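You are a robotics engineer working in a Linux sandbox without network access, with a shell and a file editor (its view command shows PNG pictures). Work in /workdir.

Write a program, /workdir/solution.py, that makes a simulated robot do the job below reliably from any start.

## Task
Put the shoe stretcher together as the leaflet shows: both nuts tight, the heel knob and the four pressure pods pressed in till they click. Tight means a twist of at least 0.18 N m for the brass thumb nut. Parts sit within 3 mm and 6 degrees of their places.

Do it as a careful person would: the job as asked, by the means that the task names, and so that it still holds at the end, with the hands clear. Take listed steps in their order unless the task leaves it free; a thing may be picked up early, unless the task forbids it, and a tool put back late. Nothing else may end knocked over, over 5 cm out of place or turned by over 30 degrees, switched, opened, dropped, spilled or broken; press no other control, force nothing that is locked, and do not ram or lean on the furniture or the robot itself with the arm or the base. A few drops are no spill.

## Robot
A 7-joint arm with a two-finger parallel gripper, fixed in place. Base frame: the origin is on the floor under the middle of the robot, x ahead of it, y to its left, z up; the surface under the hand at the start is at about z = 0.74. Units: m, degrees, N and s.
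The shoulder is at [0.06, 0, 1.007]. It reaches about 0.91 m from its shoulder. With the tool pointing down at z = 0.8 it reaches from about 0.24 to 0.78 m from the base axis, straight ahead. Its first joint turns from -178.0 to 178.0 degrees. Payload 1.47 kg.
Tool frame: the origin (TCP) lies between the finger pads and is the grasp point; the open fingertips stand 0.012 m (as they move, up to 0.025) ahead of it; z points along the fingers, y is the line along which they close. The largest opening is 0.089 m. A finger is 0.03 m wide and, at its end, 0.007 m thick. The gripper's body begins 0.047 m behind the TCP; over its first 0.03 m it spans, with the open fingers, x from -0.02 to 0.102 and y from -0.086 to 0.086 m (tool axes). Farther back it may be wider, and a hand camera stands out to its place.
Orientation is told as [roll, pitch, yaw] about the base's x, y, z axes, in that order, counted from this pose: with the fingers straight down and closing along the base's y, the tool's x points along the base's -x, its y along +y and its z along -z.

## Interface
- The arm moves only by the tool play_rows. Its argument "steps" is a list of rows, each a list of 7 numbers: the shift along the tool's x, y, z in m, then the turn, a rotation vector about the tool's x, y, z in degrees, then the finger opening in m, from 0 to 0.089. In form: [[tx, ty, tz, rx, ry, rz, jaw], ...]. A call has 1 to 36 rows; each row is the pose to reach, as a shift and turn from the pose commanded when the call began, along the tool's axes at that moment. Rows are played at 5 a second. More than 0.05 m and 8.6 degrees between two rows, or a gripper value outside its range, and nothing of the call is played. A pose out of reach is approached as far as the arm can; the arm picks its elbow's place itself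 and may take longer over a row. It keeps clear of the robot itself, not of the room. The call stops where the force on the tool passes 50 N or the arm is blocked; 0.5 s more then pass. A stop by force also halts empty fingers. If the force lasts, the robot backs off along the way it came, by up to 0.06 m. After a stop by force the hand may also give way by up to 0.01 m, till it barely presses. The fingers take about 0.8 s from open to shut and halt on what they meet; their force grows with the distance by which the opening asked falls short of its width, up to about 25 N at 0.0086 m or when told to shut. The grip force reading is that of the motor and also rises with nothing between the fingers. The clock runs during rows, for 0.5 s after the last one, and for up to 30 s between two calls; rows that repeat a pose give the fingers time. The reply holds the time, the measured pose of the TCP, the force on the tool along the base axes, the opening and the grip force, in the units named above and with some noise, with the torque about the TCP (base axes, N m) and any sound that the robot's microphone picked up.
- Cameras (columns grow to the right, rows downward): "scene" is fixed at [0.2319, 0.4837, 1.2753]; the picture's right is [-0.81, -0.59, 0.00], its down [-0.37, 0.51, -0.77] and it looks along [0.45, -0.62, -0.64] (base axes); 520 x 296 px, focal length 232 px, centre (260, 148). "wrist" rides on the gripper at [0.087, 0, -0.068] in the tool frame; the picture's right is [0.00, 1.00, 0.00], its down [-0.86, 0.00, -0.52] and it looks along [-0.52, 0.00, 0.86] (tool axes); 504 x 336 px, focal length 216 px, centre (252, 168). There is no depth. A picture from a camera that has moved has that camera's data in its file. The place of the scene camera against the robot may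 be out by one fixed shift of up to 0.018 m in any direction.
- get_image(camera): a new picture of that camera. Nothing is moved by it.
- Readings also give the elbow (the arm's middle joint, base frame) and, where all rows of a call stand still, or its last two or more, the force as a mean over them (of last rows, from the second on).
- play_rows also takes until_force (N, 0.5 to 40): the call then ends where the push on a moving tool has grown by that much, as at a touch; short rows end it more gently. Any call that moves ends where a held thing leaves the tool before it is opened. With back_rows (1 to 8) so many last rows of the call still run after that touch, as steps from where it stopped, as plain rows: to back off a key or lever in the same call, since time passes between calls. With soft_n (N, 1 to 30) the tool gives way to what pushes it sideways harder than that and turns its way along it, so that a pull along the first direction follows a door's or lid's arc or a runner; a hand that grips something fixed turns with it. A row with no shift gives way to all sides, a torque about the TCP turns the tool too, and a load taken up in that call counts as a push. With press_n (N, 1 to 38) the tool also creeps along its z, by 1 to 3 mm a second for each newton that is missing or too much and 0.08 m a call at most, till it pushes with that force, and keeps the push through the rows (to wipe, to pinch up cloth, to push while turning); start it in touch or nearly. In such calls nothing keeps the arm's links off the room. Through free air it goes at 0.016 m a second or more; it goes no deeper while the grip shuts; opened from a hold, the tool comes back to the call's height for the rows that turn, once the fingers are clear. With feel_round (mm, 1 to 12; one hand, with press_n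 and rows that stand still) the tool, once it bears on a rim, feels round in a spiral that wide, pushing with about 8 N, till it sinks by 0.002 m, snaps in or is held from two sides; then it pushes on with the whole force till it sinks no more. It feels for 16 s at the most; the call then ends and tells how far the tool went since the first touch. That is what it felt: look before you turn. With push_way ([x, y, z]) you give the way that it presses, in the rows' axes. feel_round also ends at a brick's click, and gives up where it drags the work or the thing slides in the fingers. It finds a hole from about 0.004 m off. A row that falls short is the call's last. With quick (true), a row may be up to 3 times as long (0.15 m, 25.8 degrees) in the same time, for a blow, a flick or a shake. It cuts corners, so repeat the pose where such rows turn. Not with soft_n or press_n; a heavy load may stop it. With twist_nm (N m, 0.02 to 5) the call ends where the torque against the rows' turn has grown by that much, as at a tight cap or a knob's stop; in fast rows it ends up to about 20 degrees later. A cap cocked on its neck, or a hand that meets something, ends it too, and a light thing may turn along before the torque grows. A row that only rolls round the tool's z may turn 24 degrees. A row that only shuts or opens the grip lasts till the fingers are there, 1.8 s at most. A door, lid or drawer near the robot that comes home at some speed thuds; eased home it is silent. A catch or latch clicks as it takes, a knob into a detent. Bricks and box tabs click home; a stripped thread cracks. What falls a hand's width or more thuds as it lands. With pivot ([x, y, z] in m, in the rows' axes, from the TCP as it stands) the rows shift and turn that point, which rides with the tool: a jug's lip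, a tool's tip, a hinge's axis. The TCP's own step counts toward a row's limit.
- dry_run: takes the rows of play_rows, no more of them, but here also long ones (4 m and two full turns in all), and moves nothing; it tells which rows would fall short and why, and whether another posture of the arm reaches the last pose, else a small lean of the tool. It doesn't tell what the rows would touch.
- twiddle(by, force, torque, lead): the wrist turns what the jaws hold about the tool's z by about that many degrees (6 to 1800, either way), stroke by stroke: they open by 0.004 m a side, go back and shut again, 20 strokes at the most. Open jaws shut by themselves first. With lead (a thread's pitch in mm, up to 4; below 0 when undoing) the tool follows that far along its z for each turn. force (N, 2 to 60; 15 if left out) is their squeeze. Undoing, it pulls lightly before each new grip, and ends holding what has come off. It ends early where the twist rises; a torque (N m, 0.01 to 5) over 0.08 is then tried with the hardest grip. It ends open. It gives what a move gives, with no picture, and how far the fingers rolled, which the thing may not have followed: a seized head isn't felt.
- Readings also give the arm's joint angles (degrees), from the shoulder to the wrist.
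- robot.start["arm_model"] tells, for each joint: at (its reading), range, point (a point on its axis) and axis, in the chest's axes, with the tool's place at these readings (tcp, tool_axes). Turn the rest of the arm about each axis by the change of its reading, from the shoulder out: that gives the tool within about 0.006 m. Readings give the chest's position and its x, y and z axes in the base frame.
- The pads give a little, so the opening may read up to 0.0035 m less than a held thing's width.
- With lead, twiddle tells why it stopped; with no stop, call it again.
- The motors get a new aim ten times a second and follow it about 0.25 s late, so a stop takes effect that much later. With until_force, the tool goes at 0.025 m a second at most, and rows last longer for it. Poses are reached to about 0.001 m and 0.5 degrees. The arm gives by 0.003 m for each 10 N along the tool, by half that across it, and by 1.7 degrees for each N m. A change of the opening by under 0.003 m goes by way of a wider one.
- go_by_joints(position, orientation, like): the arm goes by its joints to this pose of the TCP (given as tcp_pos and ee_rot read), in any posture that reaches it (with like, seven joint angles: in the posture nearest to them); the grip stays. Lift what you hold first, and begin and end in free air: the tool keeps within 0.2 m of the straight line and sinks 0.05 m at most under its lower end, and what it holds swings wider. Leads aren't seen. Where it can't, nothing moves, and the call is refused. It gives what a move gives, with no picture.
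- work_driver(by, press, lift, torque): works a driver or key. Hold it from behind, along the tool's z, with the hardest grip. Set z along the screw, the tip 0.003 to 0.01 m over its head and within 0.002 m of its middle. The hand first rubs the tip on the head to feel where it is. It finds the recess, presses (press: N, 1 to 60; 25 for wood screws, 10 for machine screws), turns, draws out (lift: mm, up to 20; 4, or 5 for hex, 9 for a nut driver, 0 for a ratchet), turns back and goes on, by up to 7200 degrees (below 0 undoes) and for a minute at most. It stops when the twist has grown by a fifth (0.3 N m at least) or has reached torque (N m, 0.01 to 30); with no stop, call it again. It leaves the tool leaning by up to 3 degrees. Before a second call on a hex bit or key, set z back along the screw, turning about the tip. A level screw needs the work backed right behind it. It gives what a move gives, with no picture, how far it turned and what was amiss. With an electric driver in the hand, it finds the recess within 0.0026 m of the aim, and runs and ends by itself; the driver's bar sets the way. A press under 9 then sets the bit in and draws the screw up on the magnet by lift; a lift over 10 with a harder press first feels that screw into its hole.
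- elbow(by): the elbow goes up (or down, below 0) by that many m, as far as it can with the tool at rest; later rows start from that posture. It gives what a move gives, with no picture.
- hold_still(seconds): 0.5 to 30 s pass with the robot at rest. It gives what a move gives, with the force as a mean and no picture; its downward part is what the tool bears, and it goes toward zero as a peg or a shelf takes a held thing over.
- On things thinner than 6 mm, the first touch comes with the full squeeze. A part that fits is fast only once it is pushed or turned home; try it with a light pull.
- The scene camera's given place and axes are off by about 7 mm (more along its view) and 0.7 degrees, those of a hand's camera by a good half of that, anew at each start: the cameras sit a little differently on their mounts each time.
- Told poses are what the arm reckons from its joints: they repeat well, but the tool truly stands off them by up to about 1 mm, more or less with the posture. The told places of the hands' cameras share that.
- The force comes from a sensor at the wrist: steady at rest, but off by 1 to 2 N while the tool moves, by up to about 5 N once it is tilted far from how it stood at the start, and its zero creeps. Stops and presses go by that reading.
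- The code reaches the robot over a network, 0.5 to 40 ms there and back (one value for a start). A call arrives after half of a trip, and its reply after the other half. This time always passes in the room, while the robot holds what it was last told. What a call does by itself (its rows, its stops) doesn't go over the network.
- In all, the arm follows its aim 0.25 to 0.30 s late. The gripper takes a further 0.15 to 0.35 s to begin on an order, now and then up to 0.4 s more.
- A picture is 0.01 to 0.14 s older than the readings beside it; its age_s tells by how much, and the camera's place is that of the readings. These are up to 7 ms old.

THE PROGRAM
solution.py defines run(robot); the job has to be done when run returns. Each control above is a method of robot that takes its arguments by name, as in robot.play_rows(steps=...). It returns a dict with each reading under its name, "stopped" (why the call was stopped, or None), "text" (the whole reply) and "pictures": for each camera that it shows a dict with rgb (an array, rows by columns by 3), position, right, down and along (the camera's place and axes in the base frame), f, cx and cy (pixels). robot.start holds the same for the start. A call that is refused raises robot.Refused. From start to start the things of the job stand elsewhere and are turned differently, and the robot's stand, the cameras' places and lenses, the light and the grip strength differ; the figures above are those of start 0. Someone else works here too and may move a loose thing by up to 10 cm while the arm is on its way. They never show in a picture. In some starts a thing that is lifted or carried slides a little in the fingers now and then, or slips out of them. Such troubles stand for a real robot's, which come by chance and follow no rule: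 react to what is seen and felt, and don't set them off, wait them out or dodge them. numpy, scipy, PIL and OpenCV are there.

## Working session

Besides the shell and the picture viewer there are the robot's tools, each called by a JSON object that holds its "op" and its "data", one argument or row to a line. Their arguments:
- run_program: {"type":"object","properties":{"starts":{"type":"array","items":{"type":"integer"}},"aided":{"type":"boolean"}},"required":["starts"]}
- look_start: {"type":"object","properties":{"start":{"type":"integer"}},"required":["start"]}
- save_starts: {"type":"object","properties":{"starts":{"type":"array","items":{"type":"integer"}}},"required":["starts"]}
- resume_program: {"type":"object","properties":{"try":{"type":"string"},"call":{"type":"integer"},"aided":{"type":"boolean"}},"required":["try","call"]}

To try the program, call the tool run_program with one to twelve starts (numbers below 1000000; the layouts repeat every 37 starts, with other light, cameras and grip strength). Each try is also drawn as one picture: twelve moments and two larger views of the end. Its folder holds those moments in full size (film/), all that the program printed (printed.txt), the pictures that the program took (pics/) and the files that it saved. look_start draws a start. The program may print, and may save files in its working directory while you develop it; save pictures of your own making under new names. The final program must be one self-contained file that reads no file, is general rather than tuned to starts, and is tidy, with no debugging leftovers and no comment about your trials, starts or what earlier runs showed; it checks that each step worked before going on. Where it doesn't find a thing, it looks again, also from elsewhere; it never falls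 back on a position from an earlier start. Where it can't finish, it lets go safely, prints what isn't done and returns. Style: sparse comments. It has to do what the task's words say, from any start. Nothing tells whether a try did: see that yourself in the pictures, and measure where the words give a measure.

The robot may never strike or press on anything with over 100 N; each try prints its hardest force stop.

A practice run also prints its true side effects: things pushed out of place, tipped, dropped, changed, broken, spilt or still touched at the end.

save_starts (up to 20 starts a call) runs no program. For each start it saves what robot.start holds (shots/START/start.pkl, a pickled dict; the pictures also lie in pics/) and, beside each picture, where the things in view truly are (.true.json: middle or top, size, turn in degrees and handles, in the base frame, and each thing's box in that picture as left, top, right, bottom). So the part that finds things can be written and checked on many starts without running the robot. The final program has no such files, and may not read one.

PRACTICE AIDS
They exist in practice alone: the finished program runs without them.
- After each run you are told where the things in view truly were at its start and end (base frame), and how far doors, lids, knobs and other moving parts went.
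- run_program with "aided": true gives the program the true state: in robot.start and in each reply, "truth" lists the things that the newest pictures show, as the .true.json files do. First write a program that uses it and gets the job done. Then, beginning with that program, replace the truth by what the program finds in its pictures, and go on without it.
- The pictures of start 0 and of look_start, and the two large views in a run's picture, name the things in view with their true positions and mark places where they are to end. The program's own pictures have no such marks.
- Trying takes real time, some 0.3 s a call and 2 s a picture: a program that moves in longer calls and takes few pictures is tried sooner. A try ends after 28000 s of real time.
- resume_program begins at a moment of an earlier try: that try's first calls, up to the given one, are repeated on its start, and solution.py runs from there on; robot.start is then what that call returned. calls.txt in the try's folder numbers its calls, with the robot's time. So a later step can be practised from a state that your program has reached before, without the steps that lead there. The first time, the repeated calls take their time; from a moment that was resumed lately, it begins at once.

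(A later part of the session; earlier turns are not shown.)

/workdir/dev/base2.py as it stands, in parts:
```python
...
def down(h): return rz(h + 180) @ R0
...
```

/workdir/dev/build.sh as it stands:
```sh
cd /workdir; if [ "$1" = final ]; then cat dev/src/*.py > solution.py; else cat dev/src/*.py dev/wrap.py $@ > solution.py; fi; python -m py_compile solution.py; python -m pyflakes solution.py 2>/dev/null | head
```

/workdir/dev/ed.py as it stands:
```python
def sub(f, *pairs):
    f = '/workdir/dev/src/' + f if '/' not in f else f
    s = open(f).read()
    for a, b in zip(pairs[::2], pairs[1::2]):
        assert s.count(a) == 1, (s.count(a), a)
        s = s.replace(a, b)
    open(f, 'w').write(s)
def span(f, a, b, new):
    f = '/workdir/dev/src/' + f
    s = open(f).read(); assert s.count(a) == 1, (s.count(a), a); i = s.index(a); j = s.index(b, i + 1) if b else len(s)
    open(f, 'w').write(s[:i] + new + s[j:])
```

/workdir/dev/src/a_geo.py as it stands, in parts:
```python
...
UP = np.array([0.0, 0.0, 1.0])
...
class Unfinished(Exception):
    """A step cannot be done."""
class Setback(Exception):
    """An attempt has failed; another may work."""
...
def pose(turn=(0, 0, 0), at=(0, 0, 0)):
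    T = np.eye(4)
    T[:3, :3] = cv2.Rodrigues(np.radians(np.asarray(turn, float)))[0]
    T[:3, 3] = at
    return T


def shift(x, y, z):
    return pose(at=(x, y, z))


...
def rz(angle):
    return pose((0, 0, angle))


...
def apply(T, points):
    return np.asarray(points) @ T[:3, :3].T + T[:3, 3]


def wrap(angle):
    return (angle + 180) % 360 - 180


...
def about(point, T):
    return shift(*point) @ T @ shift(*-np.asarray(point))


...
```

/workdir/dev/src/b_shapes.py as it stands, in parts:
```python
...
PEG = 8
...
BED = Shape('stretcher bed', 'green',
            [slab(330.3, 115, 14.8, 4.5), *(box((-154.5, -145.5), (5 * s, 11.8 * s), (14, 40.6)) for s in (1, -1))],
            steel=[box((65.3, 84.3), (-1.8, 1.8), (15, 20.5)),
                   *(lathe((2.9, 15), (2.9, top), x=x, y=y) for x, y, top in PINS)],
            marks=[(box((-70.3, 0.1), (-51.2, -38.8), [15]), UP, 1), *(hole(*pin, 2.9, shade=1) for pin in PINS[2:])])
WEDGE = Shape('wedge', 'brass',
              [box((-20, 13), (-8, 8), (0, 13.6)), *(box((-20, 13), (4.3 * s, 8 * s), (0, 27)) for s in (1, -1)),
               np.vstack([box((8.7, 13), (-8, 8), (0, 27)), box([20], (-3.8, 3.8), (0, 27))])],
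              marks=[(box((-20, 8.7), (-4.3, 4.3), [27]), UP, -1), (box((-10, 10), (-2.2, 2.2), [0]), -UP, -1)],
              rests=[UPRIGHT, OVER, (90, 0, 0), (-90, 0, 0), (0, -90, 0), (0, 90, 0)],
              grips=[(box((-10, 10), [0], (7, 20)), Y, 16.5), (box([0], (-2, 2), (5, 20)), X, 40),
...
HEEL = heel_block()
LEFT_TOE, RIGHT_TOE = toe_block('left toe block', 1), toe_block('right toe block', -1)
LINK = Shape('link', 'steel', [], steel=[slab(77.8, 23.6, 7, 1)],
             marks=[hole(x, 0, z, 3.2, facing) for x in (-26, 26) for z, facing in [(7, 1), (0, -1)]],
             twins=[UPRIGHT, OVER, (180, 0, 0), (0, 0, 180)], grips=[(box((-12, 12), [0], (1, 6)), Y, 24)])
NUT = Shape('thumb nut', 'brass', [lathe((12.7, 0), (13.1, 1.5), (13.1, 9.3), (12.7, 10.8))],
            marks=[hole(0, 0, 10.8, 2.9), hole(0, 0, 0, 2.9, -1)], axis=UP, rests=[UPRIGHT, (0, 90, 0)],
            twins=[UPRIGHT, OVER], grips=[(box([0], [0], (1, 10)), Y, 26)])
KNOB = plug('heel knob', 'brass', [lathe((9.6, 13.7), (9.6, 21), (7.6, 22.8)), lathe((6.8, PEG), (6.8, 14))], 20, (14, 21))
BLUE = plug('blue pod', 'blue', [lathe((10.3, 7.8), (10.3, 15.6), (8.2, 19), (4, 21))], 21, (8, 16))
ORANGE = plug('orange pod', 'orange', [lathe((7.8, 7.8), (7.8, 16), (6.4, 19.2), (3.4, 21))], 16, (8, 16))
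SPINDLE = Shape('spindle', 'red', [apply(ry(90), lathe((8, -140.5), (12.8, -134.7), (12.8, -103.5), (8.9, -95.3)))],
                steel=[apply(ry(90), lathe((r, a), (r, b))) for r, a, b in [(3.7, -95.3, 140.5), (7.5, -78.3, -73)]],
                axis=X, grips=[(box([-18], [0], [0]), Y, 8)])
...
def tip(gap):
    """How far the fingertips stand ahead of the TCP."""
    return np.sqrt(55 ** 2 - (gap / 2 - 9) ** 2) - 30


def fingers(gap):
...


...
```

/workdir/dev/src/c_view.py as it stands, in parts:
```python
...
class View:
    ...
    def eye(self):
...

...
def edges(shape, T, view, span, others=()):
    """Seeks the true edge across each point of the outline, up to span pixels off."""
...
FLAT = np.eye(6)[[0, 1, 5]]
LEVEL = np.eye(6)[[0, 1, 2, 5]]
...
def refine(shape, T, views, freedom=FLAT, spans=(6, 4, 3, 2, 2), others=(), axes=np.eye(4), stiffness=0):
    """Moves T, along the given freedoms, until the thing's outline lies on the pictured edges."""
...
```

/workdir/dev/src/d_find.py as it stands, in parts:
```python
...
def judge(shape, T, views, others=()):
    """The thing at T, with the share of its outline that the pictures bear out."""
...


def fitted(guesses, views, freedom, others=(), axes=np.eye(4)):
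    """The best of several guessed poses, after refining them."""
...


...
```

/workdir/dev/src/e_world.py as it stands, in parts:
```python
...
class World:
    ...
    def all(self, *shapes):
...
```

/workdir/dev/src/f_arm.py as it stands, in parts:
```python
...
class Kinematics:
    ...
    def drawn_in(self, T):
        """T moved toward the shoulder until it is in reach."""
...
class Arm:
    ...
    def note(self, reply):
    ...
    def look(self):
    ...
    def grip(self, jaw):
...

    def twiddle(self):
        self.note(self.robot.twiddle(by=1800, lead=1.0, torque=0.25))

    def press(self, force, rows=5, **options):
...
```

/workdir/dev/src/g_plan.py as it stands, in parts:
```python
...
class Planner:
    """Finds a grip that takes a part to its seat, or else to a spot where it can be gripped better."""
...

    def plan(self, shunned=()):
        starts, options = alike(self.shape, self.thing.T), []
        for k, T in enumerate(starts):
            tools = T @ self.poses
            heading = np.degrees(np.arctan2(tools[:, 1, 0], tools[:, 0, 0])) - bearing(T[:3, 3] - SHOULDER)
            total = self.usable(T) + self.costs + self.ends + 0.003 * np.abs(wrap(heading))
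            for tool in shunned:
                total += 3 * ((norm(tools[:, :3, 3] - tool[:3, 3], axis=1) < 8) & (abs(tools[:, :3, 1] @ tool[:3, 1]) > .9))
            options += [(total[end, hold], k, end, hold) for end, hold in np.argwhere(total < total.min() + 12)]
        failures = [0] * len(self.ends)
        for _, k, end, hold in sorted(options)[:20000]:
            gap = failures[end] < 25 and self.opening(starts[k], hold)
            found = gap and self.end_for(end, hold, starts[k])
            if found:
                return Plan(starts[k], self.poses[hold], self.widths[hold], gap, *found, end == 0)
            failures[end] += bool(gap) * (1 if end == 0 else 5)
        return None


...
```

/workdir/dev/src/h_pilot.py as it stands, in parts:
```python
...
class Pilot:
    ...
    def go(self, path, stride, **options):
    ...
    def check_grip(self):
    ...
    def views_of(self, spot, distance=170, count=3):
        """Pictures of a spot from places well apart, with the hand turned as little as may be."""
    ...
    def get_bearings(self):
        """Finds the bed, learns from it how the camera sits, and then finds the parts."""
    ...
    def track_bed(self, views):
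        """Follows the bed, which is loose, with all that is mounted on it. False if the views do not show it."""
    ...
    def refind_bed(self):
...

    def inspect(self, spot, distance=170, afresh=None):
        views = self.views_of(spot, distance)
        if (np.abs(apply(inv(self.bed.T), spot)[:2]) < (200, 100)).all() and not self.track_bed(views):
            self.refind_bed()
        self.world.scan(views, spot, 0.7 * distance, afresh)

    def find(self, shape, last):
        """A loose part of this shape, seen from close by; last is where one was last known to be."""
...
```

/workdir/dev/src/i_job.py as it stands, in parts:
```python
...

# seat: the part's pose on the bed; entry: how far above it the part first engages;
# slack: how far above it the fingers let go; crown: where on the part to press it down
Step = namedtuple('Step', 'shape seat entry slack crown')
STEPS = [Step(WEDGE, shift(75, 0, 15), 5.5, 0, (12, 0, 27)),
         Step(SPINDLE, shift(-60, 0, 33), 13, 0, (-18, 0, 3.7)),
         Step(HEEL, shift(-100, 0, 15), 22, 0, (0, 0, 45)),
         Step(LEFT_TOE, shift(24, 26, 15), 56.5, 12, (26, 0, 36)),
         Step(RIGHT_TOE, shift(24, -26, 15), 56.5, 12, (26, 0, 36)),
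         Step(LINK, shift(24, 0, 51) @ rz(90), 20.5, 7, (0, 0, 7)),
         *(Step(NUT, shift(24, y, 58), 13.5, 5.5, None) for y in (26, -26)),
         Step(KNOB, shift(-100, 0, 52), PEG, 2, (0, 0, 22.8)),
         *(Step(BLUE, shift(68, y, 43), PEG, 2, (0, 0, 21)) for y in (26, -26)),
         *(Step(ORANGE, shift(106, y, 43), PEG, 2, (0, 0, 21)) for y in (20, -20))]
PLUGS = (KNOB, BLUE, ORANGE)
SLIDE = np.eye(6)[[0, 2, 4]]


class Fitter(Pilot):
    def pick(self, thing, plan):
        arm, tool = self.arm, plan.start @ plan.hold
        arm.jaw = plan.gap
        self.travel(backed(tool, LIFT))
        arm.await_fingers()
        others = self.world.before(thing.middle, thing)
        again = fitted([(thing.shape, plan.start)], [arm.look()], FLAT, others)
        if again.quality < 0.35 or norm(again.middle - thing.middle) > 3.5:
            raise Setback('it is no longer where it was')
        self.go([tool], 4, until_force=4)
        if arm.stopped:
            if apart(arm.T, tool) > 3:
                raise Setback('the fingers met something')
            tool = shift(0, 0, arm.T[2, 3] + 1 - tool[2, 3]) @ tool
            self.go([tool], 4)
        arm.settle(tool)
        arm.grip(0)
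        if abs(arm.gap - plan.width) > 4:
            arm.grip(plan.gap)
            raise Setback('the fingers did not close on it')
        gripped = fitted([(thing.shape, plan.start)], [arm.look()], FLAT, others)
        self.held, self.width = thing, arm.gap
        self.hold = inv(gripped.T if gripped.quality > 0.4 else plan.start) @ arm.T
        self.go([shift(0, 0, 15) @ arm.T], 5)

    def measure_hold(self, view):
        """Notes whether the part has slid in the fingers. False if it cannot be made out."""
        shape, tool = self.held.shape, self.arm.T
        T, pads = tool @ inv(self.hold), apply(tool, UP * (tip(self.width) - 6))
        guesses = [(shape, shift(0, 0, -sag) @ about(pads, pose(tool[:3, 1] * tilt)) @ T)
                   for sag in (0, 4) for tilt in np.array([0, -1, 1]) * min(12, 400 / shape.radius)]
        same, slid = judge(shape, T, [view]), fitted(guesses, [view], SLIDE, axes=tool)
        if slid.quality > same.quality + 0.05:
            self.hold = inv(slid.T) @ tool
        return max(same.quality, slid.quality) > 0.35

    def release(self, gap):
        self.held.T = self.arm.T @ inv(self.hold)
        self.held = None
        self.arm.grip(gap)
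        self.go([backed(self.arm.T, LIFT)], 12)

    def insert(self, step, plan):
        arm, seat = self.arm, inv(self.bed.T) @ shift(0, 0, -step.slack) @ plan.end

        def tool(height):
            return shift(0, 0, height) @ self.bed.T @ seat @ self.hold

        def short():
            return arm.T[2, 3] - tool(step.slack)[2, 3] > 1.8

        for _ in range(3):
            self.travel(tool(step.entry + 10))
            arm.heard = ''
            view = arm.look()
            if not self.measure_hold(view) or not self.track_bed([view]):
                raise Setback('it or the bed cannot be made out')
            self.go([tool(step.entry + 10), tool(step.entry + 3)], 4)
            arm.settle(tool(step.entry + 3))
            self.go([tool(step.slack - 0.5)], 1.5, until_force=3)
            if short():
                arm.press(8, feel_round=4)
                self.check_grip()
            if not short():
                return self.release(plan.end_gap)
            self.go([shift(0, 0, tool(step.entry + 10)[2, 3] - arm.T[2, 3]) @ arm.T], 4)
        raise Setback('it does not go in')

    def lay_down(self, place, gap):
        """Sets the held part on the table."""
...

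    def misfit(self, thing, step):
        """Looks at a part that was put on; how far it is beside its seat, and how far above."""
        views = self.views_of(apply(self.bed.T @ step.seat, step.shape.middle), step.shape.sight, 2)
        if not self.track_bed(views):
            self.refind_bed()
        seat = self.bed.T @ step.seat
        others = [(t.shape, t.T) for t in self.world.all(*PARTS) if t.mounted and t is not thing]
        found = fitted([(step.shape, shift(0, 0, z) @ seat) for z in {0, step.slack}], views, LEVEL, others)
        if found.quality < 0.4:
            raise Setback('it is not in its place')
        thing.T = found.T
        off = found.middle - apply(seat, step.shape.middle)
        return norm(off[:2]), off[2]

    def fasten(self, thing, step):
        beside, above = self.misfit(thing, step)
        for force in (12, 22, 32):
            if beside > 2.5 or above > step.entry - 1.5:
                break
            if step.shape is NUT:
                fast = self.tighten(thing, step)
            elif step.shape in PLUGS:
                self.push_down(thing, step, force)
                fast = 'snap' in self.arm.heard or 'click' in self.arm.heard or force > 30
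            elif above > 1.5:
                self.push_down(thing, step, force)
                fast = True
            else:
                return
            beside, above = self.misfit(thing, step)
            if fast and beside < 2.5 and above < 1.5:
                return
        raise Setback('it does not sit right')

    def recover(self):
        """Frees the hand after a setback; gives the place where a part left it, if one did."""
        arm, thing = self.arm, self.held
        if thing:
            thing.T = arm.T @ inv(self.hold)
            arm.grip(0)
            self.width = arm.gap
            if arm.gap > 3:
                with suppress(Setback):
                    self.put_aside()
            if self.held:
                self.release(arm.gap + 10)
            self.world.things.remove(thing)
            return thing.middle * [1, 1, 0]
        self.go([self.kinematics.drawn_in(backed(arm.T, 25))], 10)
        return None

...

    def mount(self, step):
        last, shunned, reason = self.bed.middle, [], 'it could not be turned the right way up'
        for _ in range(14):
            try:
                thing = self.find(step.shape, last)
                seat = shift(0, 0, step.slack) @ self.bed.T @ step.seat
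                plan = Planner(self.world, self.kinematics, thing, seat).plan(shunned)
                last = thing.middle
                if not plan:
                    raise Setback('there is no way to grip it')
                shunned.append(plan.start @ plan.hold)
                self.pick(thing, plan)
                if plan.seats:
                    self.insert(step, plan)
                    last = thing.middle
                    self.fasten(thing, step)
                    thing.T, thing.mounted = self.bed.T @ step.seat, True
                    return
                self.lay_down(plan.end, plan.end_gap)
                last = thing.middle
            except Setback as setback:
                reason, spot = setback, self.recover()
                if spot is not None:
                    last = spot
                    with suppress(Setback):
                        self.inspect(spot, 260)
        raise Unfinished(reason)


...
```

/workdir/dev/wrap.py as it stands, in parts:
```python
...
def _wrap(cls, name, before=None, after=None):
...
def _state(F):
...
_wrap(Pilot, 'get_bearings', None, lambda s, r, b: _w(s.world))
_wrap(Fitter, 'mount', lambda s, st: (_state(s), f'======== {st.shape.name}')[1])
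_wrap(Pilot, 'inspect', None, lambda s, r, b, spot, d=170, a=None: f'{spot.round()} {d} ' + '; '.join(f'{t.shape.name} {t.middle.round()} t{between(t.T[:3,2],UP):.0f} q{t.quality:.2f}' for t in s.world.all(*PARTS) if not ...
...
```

View /workdir/pics/m.png

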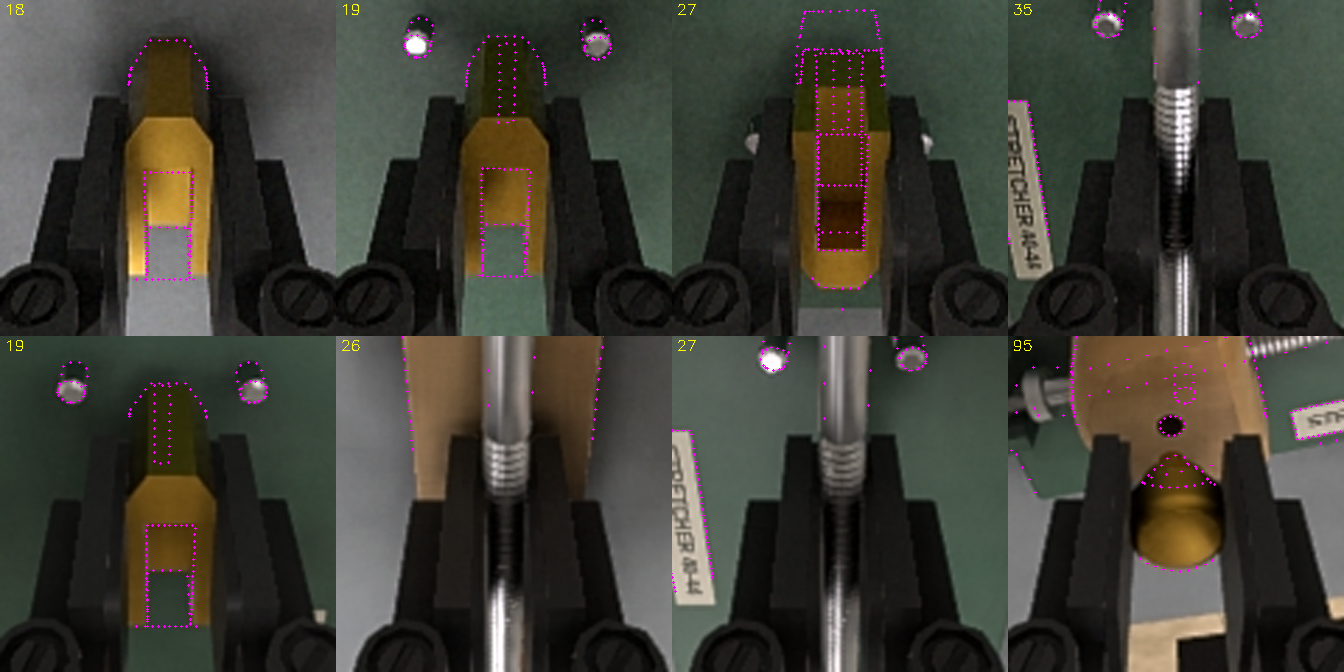

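```bash
cd /workdir; . dev/env.sh; cat > dev/e5.py <<'E'
from ed import *
f='i_job.py'
span(f,'# seat: the part',"class Fitter",'''# seat: the part's pose on the bed; entry: how far above it the part first engages;
# slack: how far above it the fingers let go; crown: where on the part to press it down
Step = namedtuple('Step', 'shape seat entry slack crown')
STEPS = [Step(WEDGE, shift(75, 0, 15), 5.5, 0, (12, 0, 27)),
         Step(SPINDLE, shift(-61.7, 0, 33), 13, 2, (-18, 0, 3.7)),
         Step(HEEL, shift(-100, 0, 15), 22, 1, (0, 0, 45)),
         Step(LEFT_TOE, shift(24, 26, 15), 56.5, 12, (26, 0, 36)),
         Step(RIGHT_TOE, shift(24, -26, 15), 56.5, 12, (26, 0, 36)),
         Step(LINK, shift(24, 0, 51) @ rz(90), 20.5, 7, (0, 0, 7)),
         *(Step(NUT, shift(24, y, 58), 13.5, 6.5, None) for y in (26, -26)),
         Step(KNOB, shift(-100, 0, 52), PEG, 3.2, (0, 0, 22.8)),
         *(Step(BLUE, shift(68, y, 43), PEG, 3.2, (0, 0, 21)) for y in (26, -26)),
         *(Step(ORANGE, shift(106, y, 43), PEG, 3.2, (0, 0, 21)) for y in (20, -20))]
PLUGS = (KNOB, BLUE, ORANGE)
SLIDE = np.eye(6)[[0, 2, 4]]


class Dislodged(Exception):
    """The part of the step with this number has been knocked off its seat."""


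''')
sub(f,'''class Fitter(Pilot):
''','''class Fitter(Pilot):
    def __init__(self, robot):
        super().__init__(robot)
        self.placed, self.doubted = [], set()

''',
"norm(again.middle - thing.middle) > 3.5:","norm(again.middle - thing.middle) > 3.5 + thing.shape.radius / 100:",
"gripped = fitted([(thing.shape, plan.start)], [arm.look()], FLAT, others)","gripped = fitted([(thing.shape, plan.start)], [arm.look()], FLAT[:2], others)",
'''        self.go([shift(0, 0, 15) @ arm.T], 5)
''','''        self.go([shift(0, 0, 15) @ arm.T], 5, until_force=6)
        if arm.stopped:
            self.go([tool], 5)
            if thing.shape is NUT:
                arm.twiddle(-1)
            self.release(plan.gap)
            raise Setback('it is stuck')
''')
span(f,"    def measure_hold","    def release",'''    def measure_hold(self, view):
        """Notes whether the part has slid in the fingers. False if it cannot be made out."""
        shape, tool = self.held.shape, self.arm.T
        T, pads = tool @ inv(self.hold), apply(tool, UP * (tip(self.width) - 6))
        best = judge(shape, T, [view])
        crept = refine(shape, T, [view], SLIDE, (12, 8, 5, 3, 2, 2), axes=tool, stiffness=(0.25, 0.06, 0.05))
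        guesses = [(shape, shift(0, 0, -sag) @ about(pads, pose(tool[:3, 1] * tilt)) @ T)
                   for sag in (0, 4) for tilt in np.arange(-2, 3) * min(12, 400 / shape.radius)]
        for slid, lead in (judge(shape, crept, [view]), 0.14), (fitted(guesses, [view], SLIDE, axes=tool), 0.2):
            if slid.quality > best.quality + lead:
                best = slid
        self.hold = inv(best.T) @ tool
        return best.quality > 0.25

''')
sub(f,'''            self.go([tool(step.slack - 0.5)], 1.5, until_force=3)
            if short():
                arm.press(8, feel_round=4)
                self.check_grip()
''','''            self.go([tool(step.slack - 0.5)], 1.5, until_force=3)
            if short() and step.shape is not SPINDLE:
                self.go([tool(step.slack - 0.5)], 1.5, until_force=4)
                if short():
                    arm.press(8, feel_round=3)
                    self.check_grip()
                    upright = self.bed.T @ seat
                    upright[:3, 3] = (arm.T @ inv(self.hold))[:3, 3] + UP * 0.5
                    self.go([upright @ self.hold], 2)
''')
span(f,"    def misfit","    def fasten",'''    def misfit(self, thing, step):
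        """Looks at a part that was put on; how far it is beside its seat, and how far above."""
        shape = step.shape
        views = self.views_of(apply(self.bed.T @ step.seat, shape.middle), shape.sight, 2)
        if not self.track_bed(views):
            self.refind_bed()
        seat = self.bed.T @ step.seat
        turns = (0, -3, 3) if shape.radius > 60 else (0,)
        guesses = [(shape, shift(0, 0, z) @ seat @ about(X * shape.points[:, 0].min(), rz(turn)))
                   for z in {0, min(step.slack, 7)} for turn in turns]
        found = fitted(guesses, views, LEVEL, [(t.shape, t.T) for t in self.placed if t is not thing])
        for earlier in self.placed:
            others = [(t.shape, t.T) for t in [*self.placed, thing] if t is not earlier]
            hits = np.concatenate([edges(earlier.shape, earlier.T, view, 2, others)[4] for view in views])
            if len(hits) > 40 and hits.mean() < 0.4:
                self.doubted.add(earlier)
        if found.quality < 0.35:
            return np.inf, np.inf
        thing.T = found.T
        points = [shape.middle] if shape in (NUT, *PLUGS) else (shape.points + shape.middle) / 2
        off = apply(found.T, points) - apply(seat, points)
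        return norm(off[:, :2], axis=1).max(), off[0, 2]

    def sits(self, number):
        """Whether the part of a finished step is still in its place."""
        thing, step = self.placed[number], STEPS[number]
        for _ in range(2):
            if max(self.misfit(thing, step)) < 3:
                thing.T = self.bed.T @ step.seat
                return True
        return False

    def audit(self):
        """Looks again at the parts in doubt, for as long as no nut holds them down."""
        doubted, self.doubted = self.doubted, set()
        if all(thing.shape is not NUT for thing in self.placed):
            for number, thing in enumerate(self.placed):
                with suppress(Setback):
                    if thing in doubted and not self.sits(number):
                        raise Dislodged(number)

''')
span(f,"    def mount","",'''    def bring(self, step, aside=False):
        """Mounts the step's part, or with aside takes it off the bed. It is set down and gripped anew as need be."""
        last, shunned, lucky = apply(self.bed.T @ step.seat, step.shape.middle), [], False
        reason = 'it could not be turned the right way up'
        for _ in range(20):
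            try:
                thing = self.find(step.shape, last)
                last, seat = thing.middle, self.bed.T @ step.seat
                if aside and not self.over_bed(last):
                    return thing
                lucky = not (aside or lucky) and norm((last - apply(seat, step.shape.middle))[:2]) < 2
                if not lucky:
                    plan = Planner(self.world, self.kinematics, thing, shift(0, 0, step.slack) @ seat).plan(shunned, aside)
                    if not plan:
                        raise Setback('there is no way to grip it')
                    shunned.append(plan.start @ plan.hold)
                    self.pick(thing, plan)
                    if not plan.seats:
                        self.lay_down(plan.end, plan.end_gap)
                        last = thing.middle
                        continue
                    self.insert(step, plan)
                    last = thing.middle
                self.fasten(thing, step)
                thing.T, thing.mounted = self.bed.T @ step.seat, True
                return thing
            except Setback as setback:
                reason, spot = setback, self.recover()
                if spot is not None:
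                    last = spot
                    with suppress(Setback):
                        self.inspect(spot, 260)
                if not aside:
                    self.audit()
        raise Unfinished(reason)

    def assemble(self):
        """Mounts the parts in their order, going back to one that a later step has knocked off."""
        for _ in range(5):
            try:
                for number in range(len(self.placed), len(STEPS)):
                    self.placed.append(self.bring(STEPS[number]))
                    self.audit()
                return
            except Dislodged as trouble:
                first, = trouble.args
                for thing in self.placed[first:]:
                    thing.mounted = False
                del self.placed[first:]
                for step in STEPS[number:first:-1]:
                    self.bring(step, aside=True)
        raise Unfinished('it does not stay in its place')


def run(robot):
    fitter = Fitter(robot)
    try:
        fitter.get_bearings()
        fitter.assemble()
        for number, step in enumerate(STEPS[:3]):
            if not fitter.sits(number):
                print(f'The {step.shape.name} is not seen to sit in its place.')
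    except (Unfinished, Setback, robot.Refused) as reason:
        left = ', '.join(step.shape.name for step in STEPS[len(fitter.placed):]) or 'the last check'
        print(f'Not done: {left}. It stopped because {reason}.')
    with suppress(Setback, robot.Refused):
        fitter.recover()
        fitter.go([fitter.kinematics.drawn_in(shift(0, 0, 80) @ fitter.arm.T)], 25)
''')
sub(f,"""        raise Setback('it does not go in')""","""        self.doubted.update(self.placed)
        raise Setback('it does not go in')""",
"""        raise Setback('it does not sit right')""","""        self.doubted.update(self.placed)
        raise Setback('it does not sit right')""",
"""            thing.T = arm.T @ inv(self.hold)
            arm.grip(0)""","""            thing.T = arm.T @ inv(self.hold)
            self.doubted.update(self.placed)
            arm.grip(0)""")
sub(f,"""            self.go([shift(0, 0, tool(step.entry + 10)[2, 3] - arm.T[2, 3]) @ arm.T], 4)
        self.doubted.update(self.placed)
""","""            self.go([shift(0, 0, tool(step.entry + 10)[2, 3] - arm.T[2, 3]) @ arm.T], 4)
""")
sub('g_plan.py',"def plan(self, shunned=()):","def plan(self, shunned, aside):",
"            for tool in shunned:\n","            if aside:\n                total[0] = np.inf\n            for tool in shunned:\n")
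sub('h_pilot.py',"""    def inspect(self""","""    def over_bed(self, spot, margin=0):
        return (np.abs(apply(inv(self.bed.T), spot)[:2]) < BED.points[:, :2].max(0) + margin).all()

    def inspect(self""","(np.abs(apply(inv(self.bed.T), spot)[:2]) < (200, 100)).all() and","self.over_bed(spot, 40) and")
sub('f_arm.py',"""    def twiddle(self):
        self.note(self.robot.twiddle(by=1800, lead=1.0, torque=0.25))""","""    def twiddle(self, way=1):
        self.note(self.robot.twiddle(by=1800 * way, lead=1.0 * way, torque=0.25 if way > 0 else 0.4))""")
sub('/workdir/dev/wrap.py',"_wrap(Fitter, 'mount', lambda s, st: (_state(s), f'======== {st.shape.name}')[1])","_wrap(Fitter, 'bring', lambda s, st, aside=False: (_state(s), 'ASIDE ' * aside + f'======== {st.shape.name}')[1])\n_wrap(Fitter, 'sits', lambda s, n: STEPS[n].shape.name)")
E
python dev/e5.py; sh dev/build.sh; grep -A6 -E "======== thumb nut" runs/014_start4/log.txt | head -5 | cut -c1-150;  grep -E "release at|misfit" runs/014_start4/log.txt | sed -n 13,32p | cut -c1-120
```

```text
 371.4 c227 #70  mount ======== thumb nut
 378.0 c233 #73    inspect -> [ 516. -213.    5.] 170 heel knob [ 502. -325.   11.] t0 q0.74; thumb nut [ 516. -213.    5.] t0 q0.89  
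 378.0 c233 #73   find -> [ 515.7 -213.     5.4] yaw 1.6 tilt 0.0 q0.89 TRUE d[ 0.3 -0.  -0.4] yaw -87.0 tilt 0 
 378.0 c233 #73   plan -> w26 (0, 0)>(0, 0) at [ 0.  0. 22.] g39,39 SEAT 
 391.9 c242 #75   pick -> gap 25.9 off [-0.3 -0.2  0.1] [ 0.4 -0.1 -1.5] 
 364.9 c221 #68   release at [24.2 -0.1 63.8] yaw 90.0 tilt 179.8 F[0.1 0.1 0. ]
 371.4 c227 #70   misfit -> [ 0.5 -0.1] TRUE d[ 0.1 -0.6  0.6] yaw -88.0 tilt 0 
 402.1 c249 #76   release at [23.4 26.4 64. ] yaw -104.9 tilt 0.0 F[ 0.4  0.2 -0.3]
 408.6 c255 #78   misfit -> [0.4 5.9] TRUE d[-0.1  0.4 -0.3] yaw -72.0 tilt 0 
 581.8 c269 #80   misfit -> [ 0.4 -0.4] TRUE d[-0.2 -0.8 -0. ] yaw -90.0 tilt 0 
 613.6 c291 #86   release at [ 23.6 -26.3  64.3] yaw -104.5 tilt 0.2 F[ 0.6 -0.2 -0.3]
 620.1 c297 #88   misfit -> [0.3 5.4] TRUE d[-0.  -0.1  0.2] yaw -160.0 tilt 0 
 796.1 c311 #90   misfit -> [ 0.4 -0. ] TRUE d[-0.2 -0.3 -0.4] yaw -180.0 tilt 0 
 829.0 c333 #96   release at [-99.9   0.7  54.6] yaw 75.2 tilt 0.0 F[ 0.9 -0.2  1.4]
 835.6 c339 #98   misfit -> [0.7 1.4] TRUE d[-0.4 -0.3  0.2] yaw -155.0 tilt 0 
 847.3 c348 #100   misfit -> [0.7 0.2] TRUE d[ 0.4 -0.6  0.4] yaw -155.0 tilt 0 
 870.3 c365 #105    release at [178.5  40.3  49.7] yaw -134.9 tilt 1.2 F[ 0.4 -0.3 -0.1]
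 922.6 c396 #114   release at [69.6 27.6 46.5] yaw -136.6 tilt 1.2 F[0.  0.1 7.4]
 929.5 c402 #116   misfit -> [0.5 1.4] TRUE d[-0.   0.3  0.1] yaw 84.0 tilt 0 
 940.9 c411 #118   misfit -> [ 0.7 -0. ] TRUE d[-0.4  0.1  0.5] yaw 84.0 tilt 0 
 981.4 c434 #124   release at [ 70.  -24.9  45.9] yaw -136.2 tilt 1.1 F[ 1.4 -0.1  7.4]
 987.5 c440 #126   misfit -> [0.5 1.2] TRUE d[0.3 0.2 0.3] yaw 75.0 tilt 0 
1000.2 c450 #128   misfit -> [0.4 0. ] TRUE d[0.2 0.4 0.5] yaw 75.0 tilt 0 
1032.6 c473 #134   release at [104.8  18.6  40.5] yaw -149.9 tilt 0.3 F[-2.3  1.   7.1]
1039.0 c479 #136   misfit -> [0.5 0.1] TRUE d[ 0.3 -0.2 -0.6] yaw 55.0 tilt 0 
```

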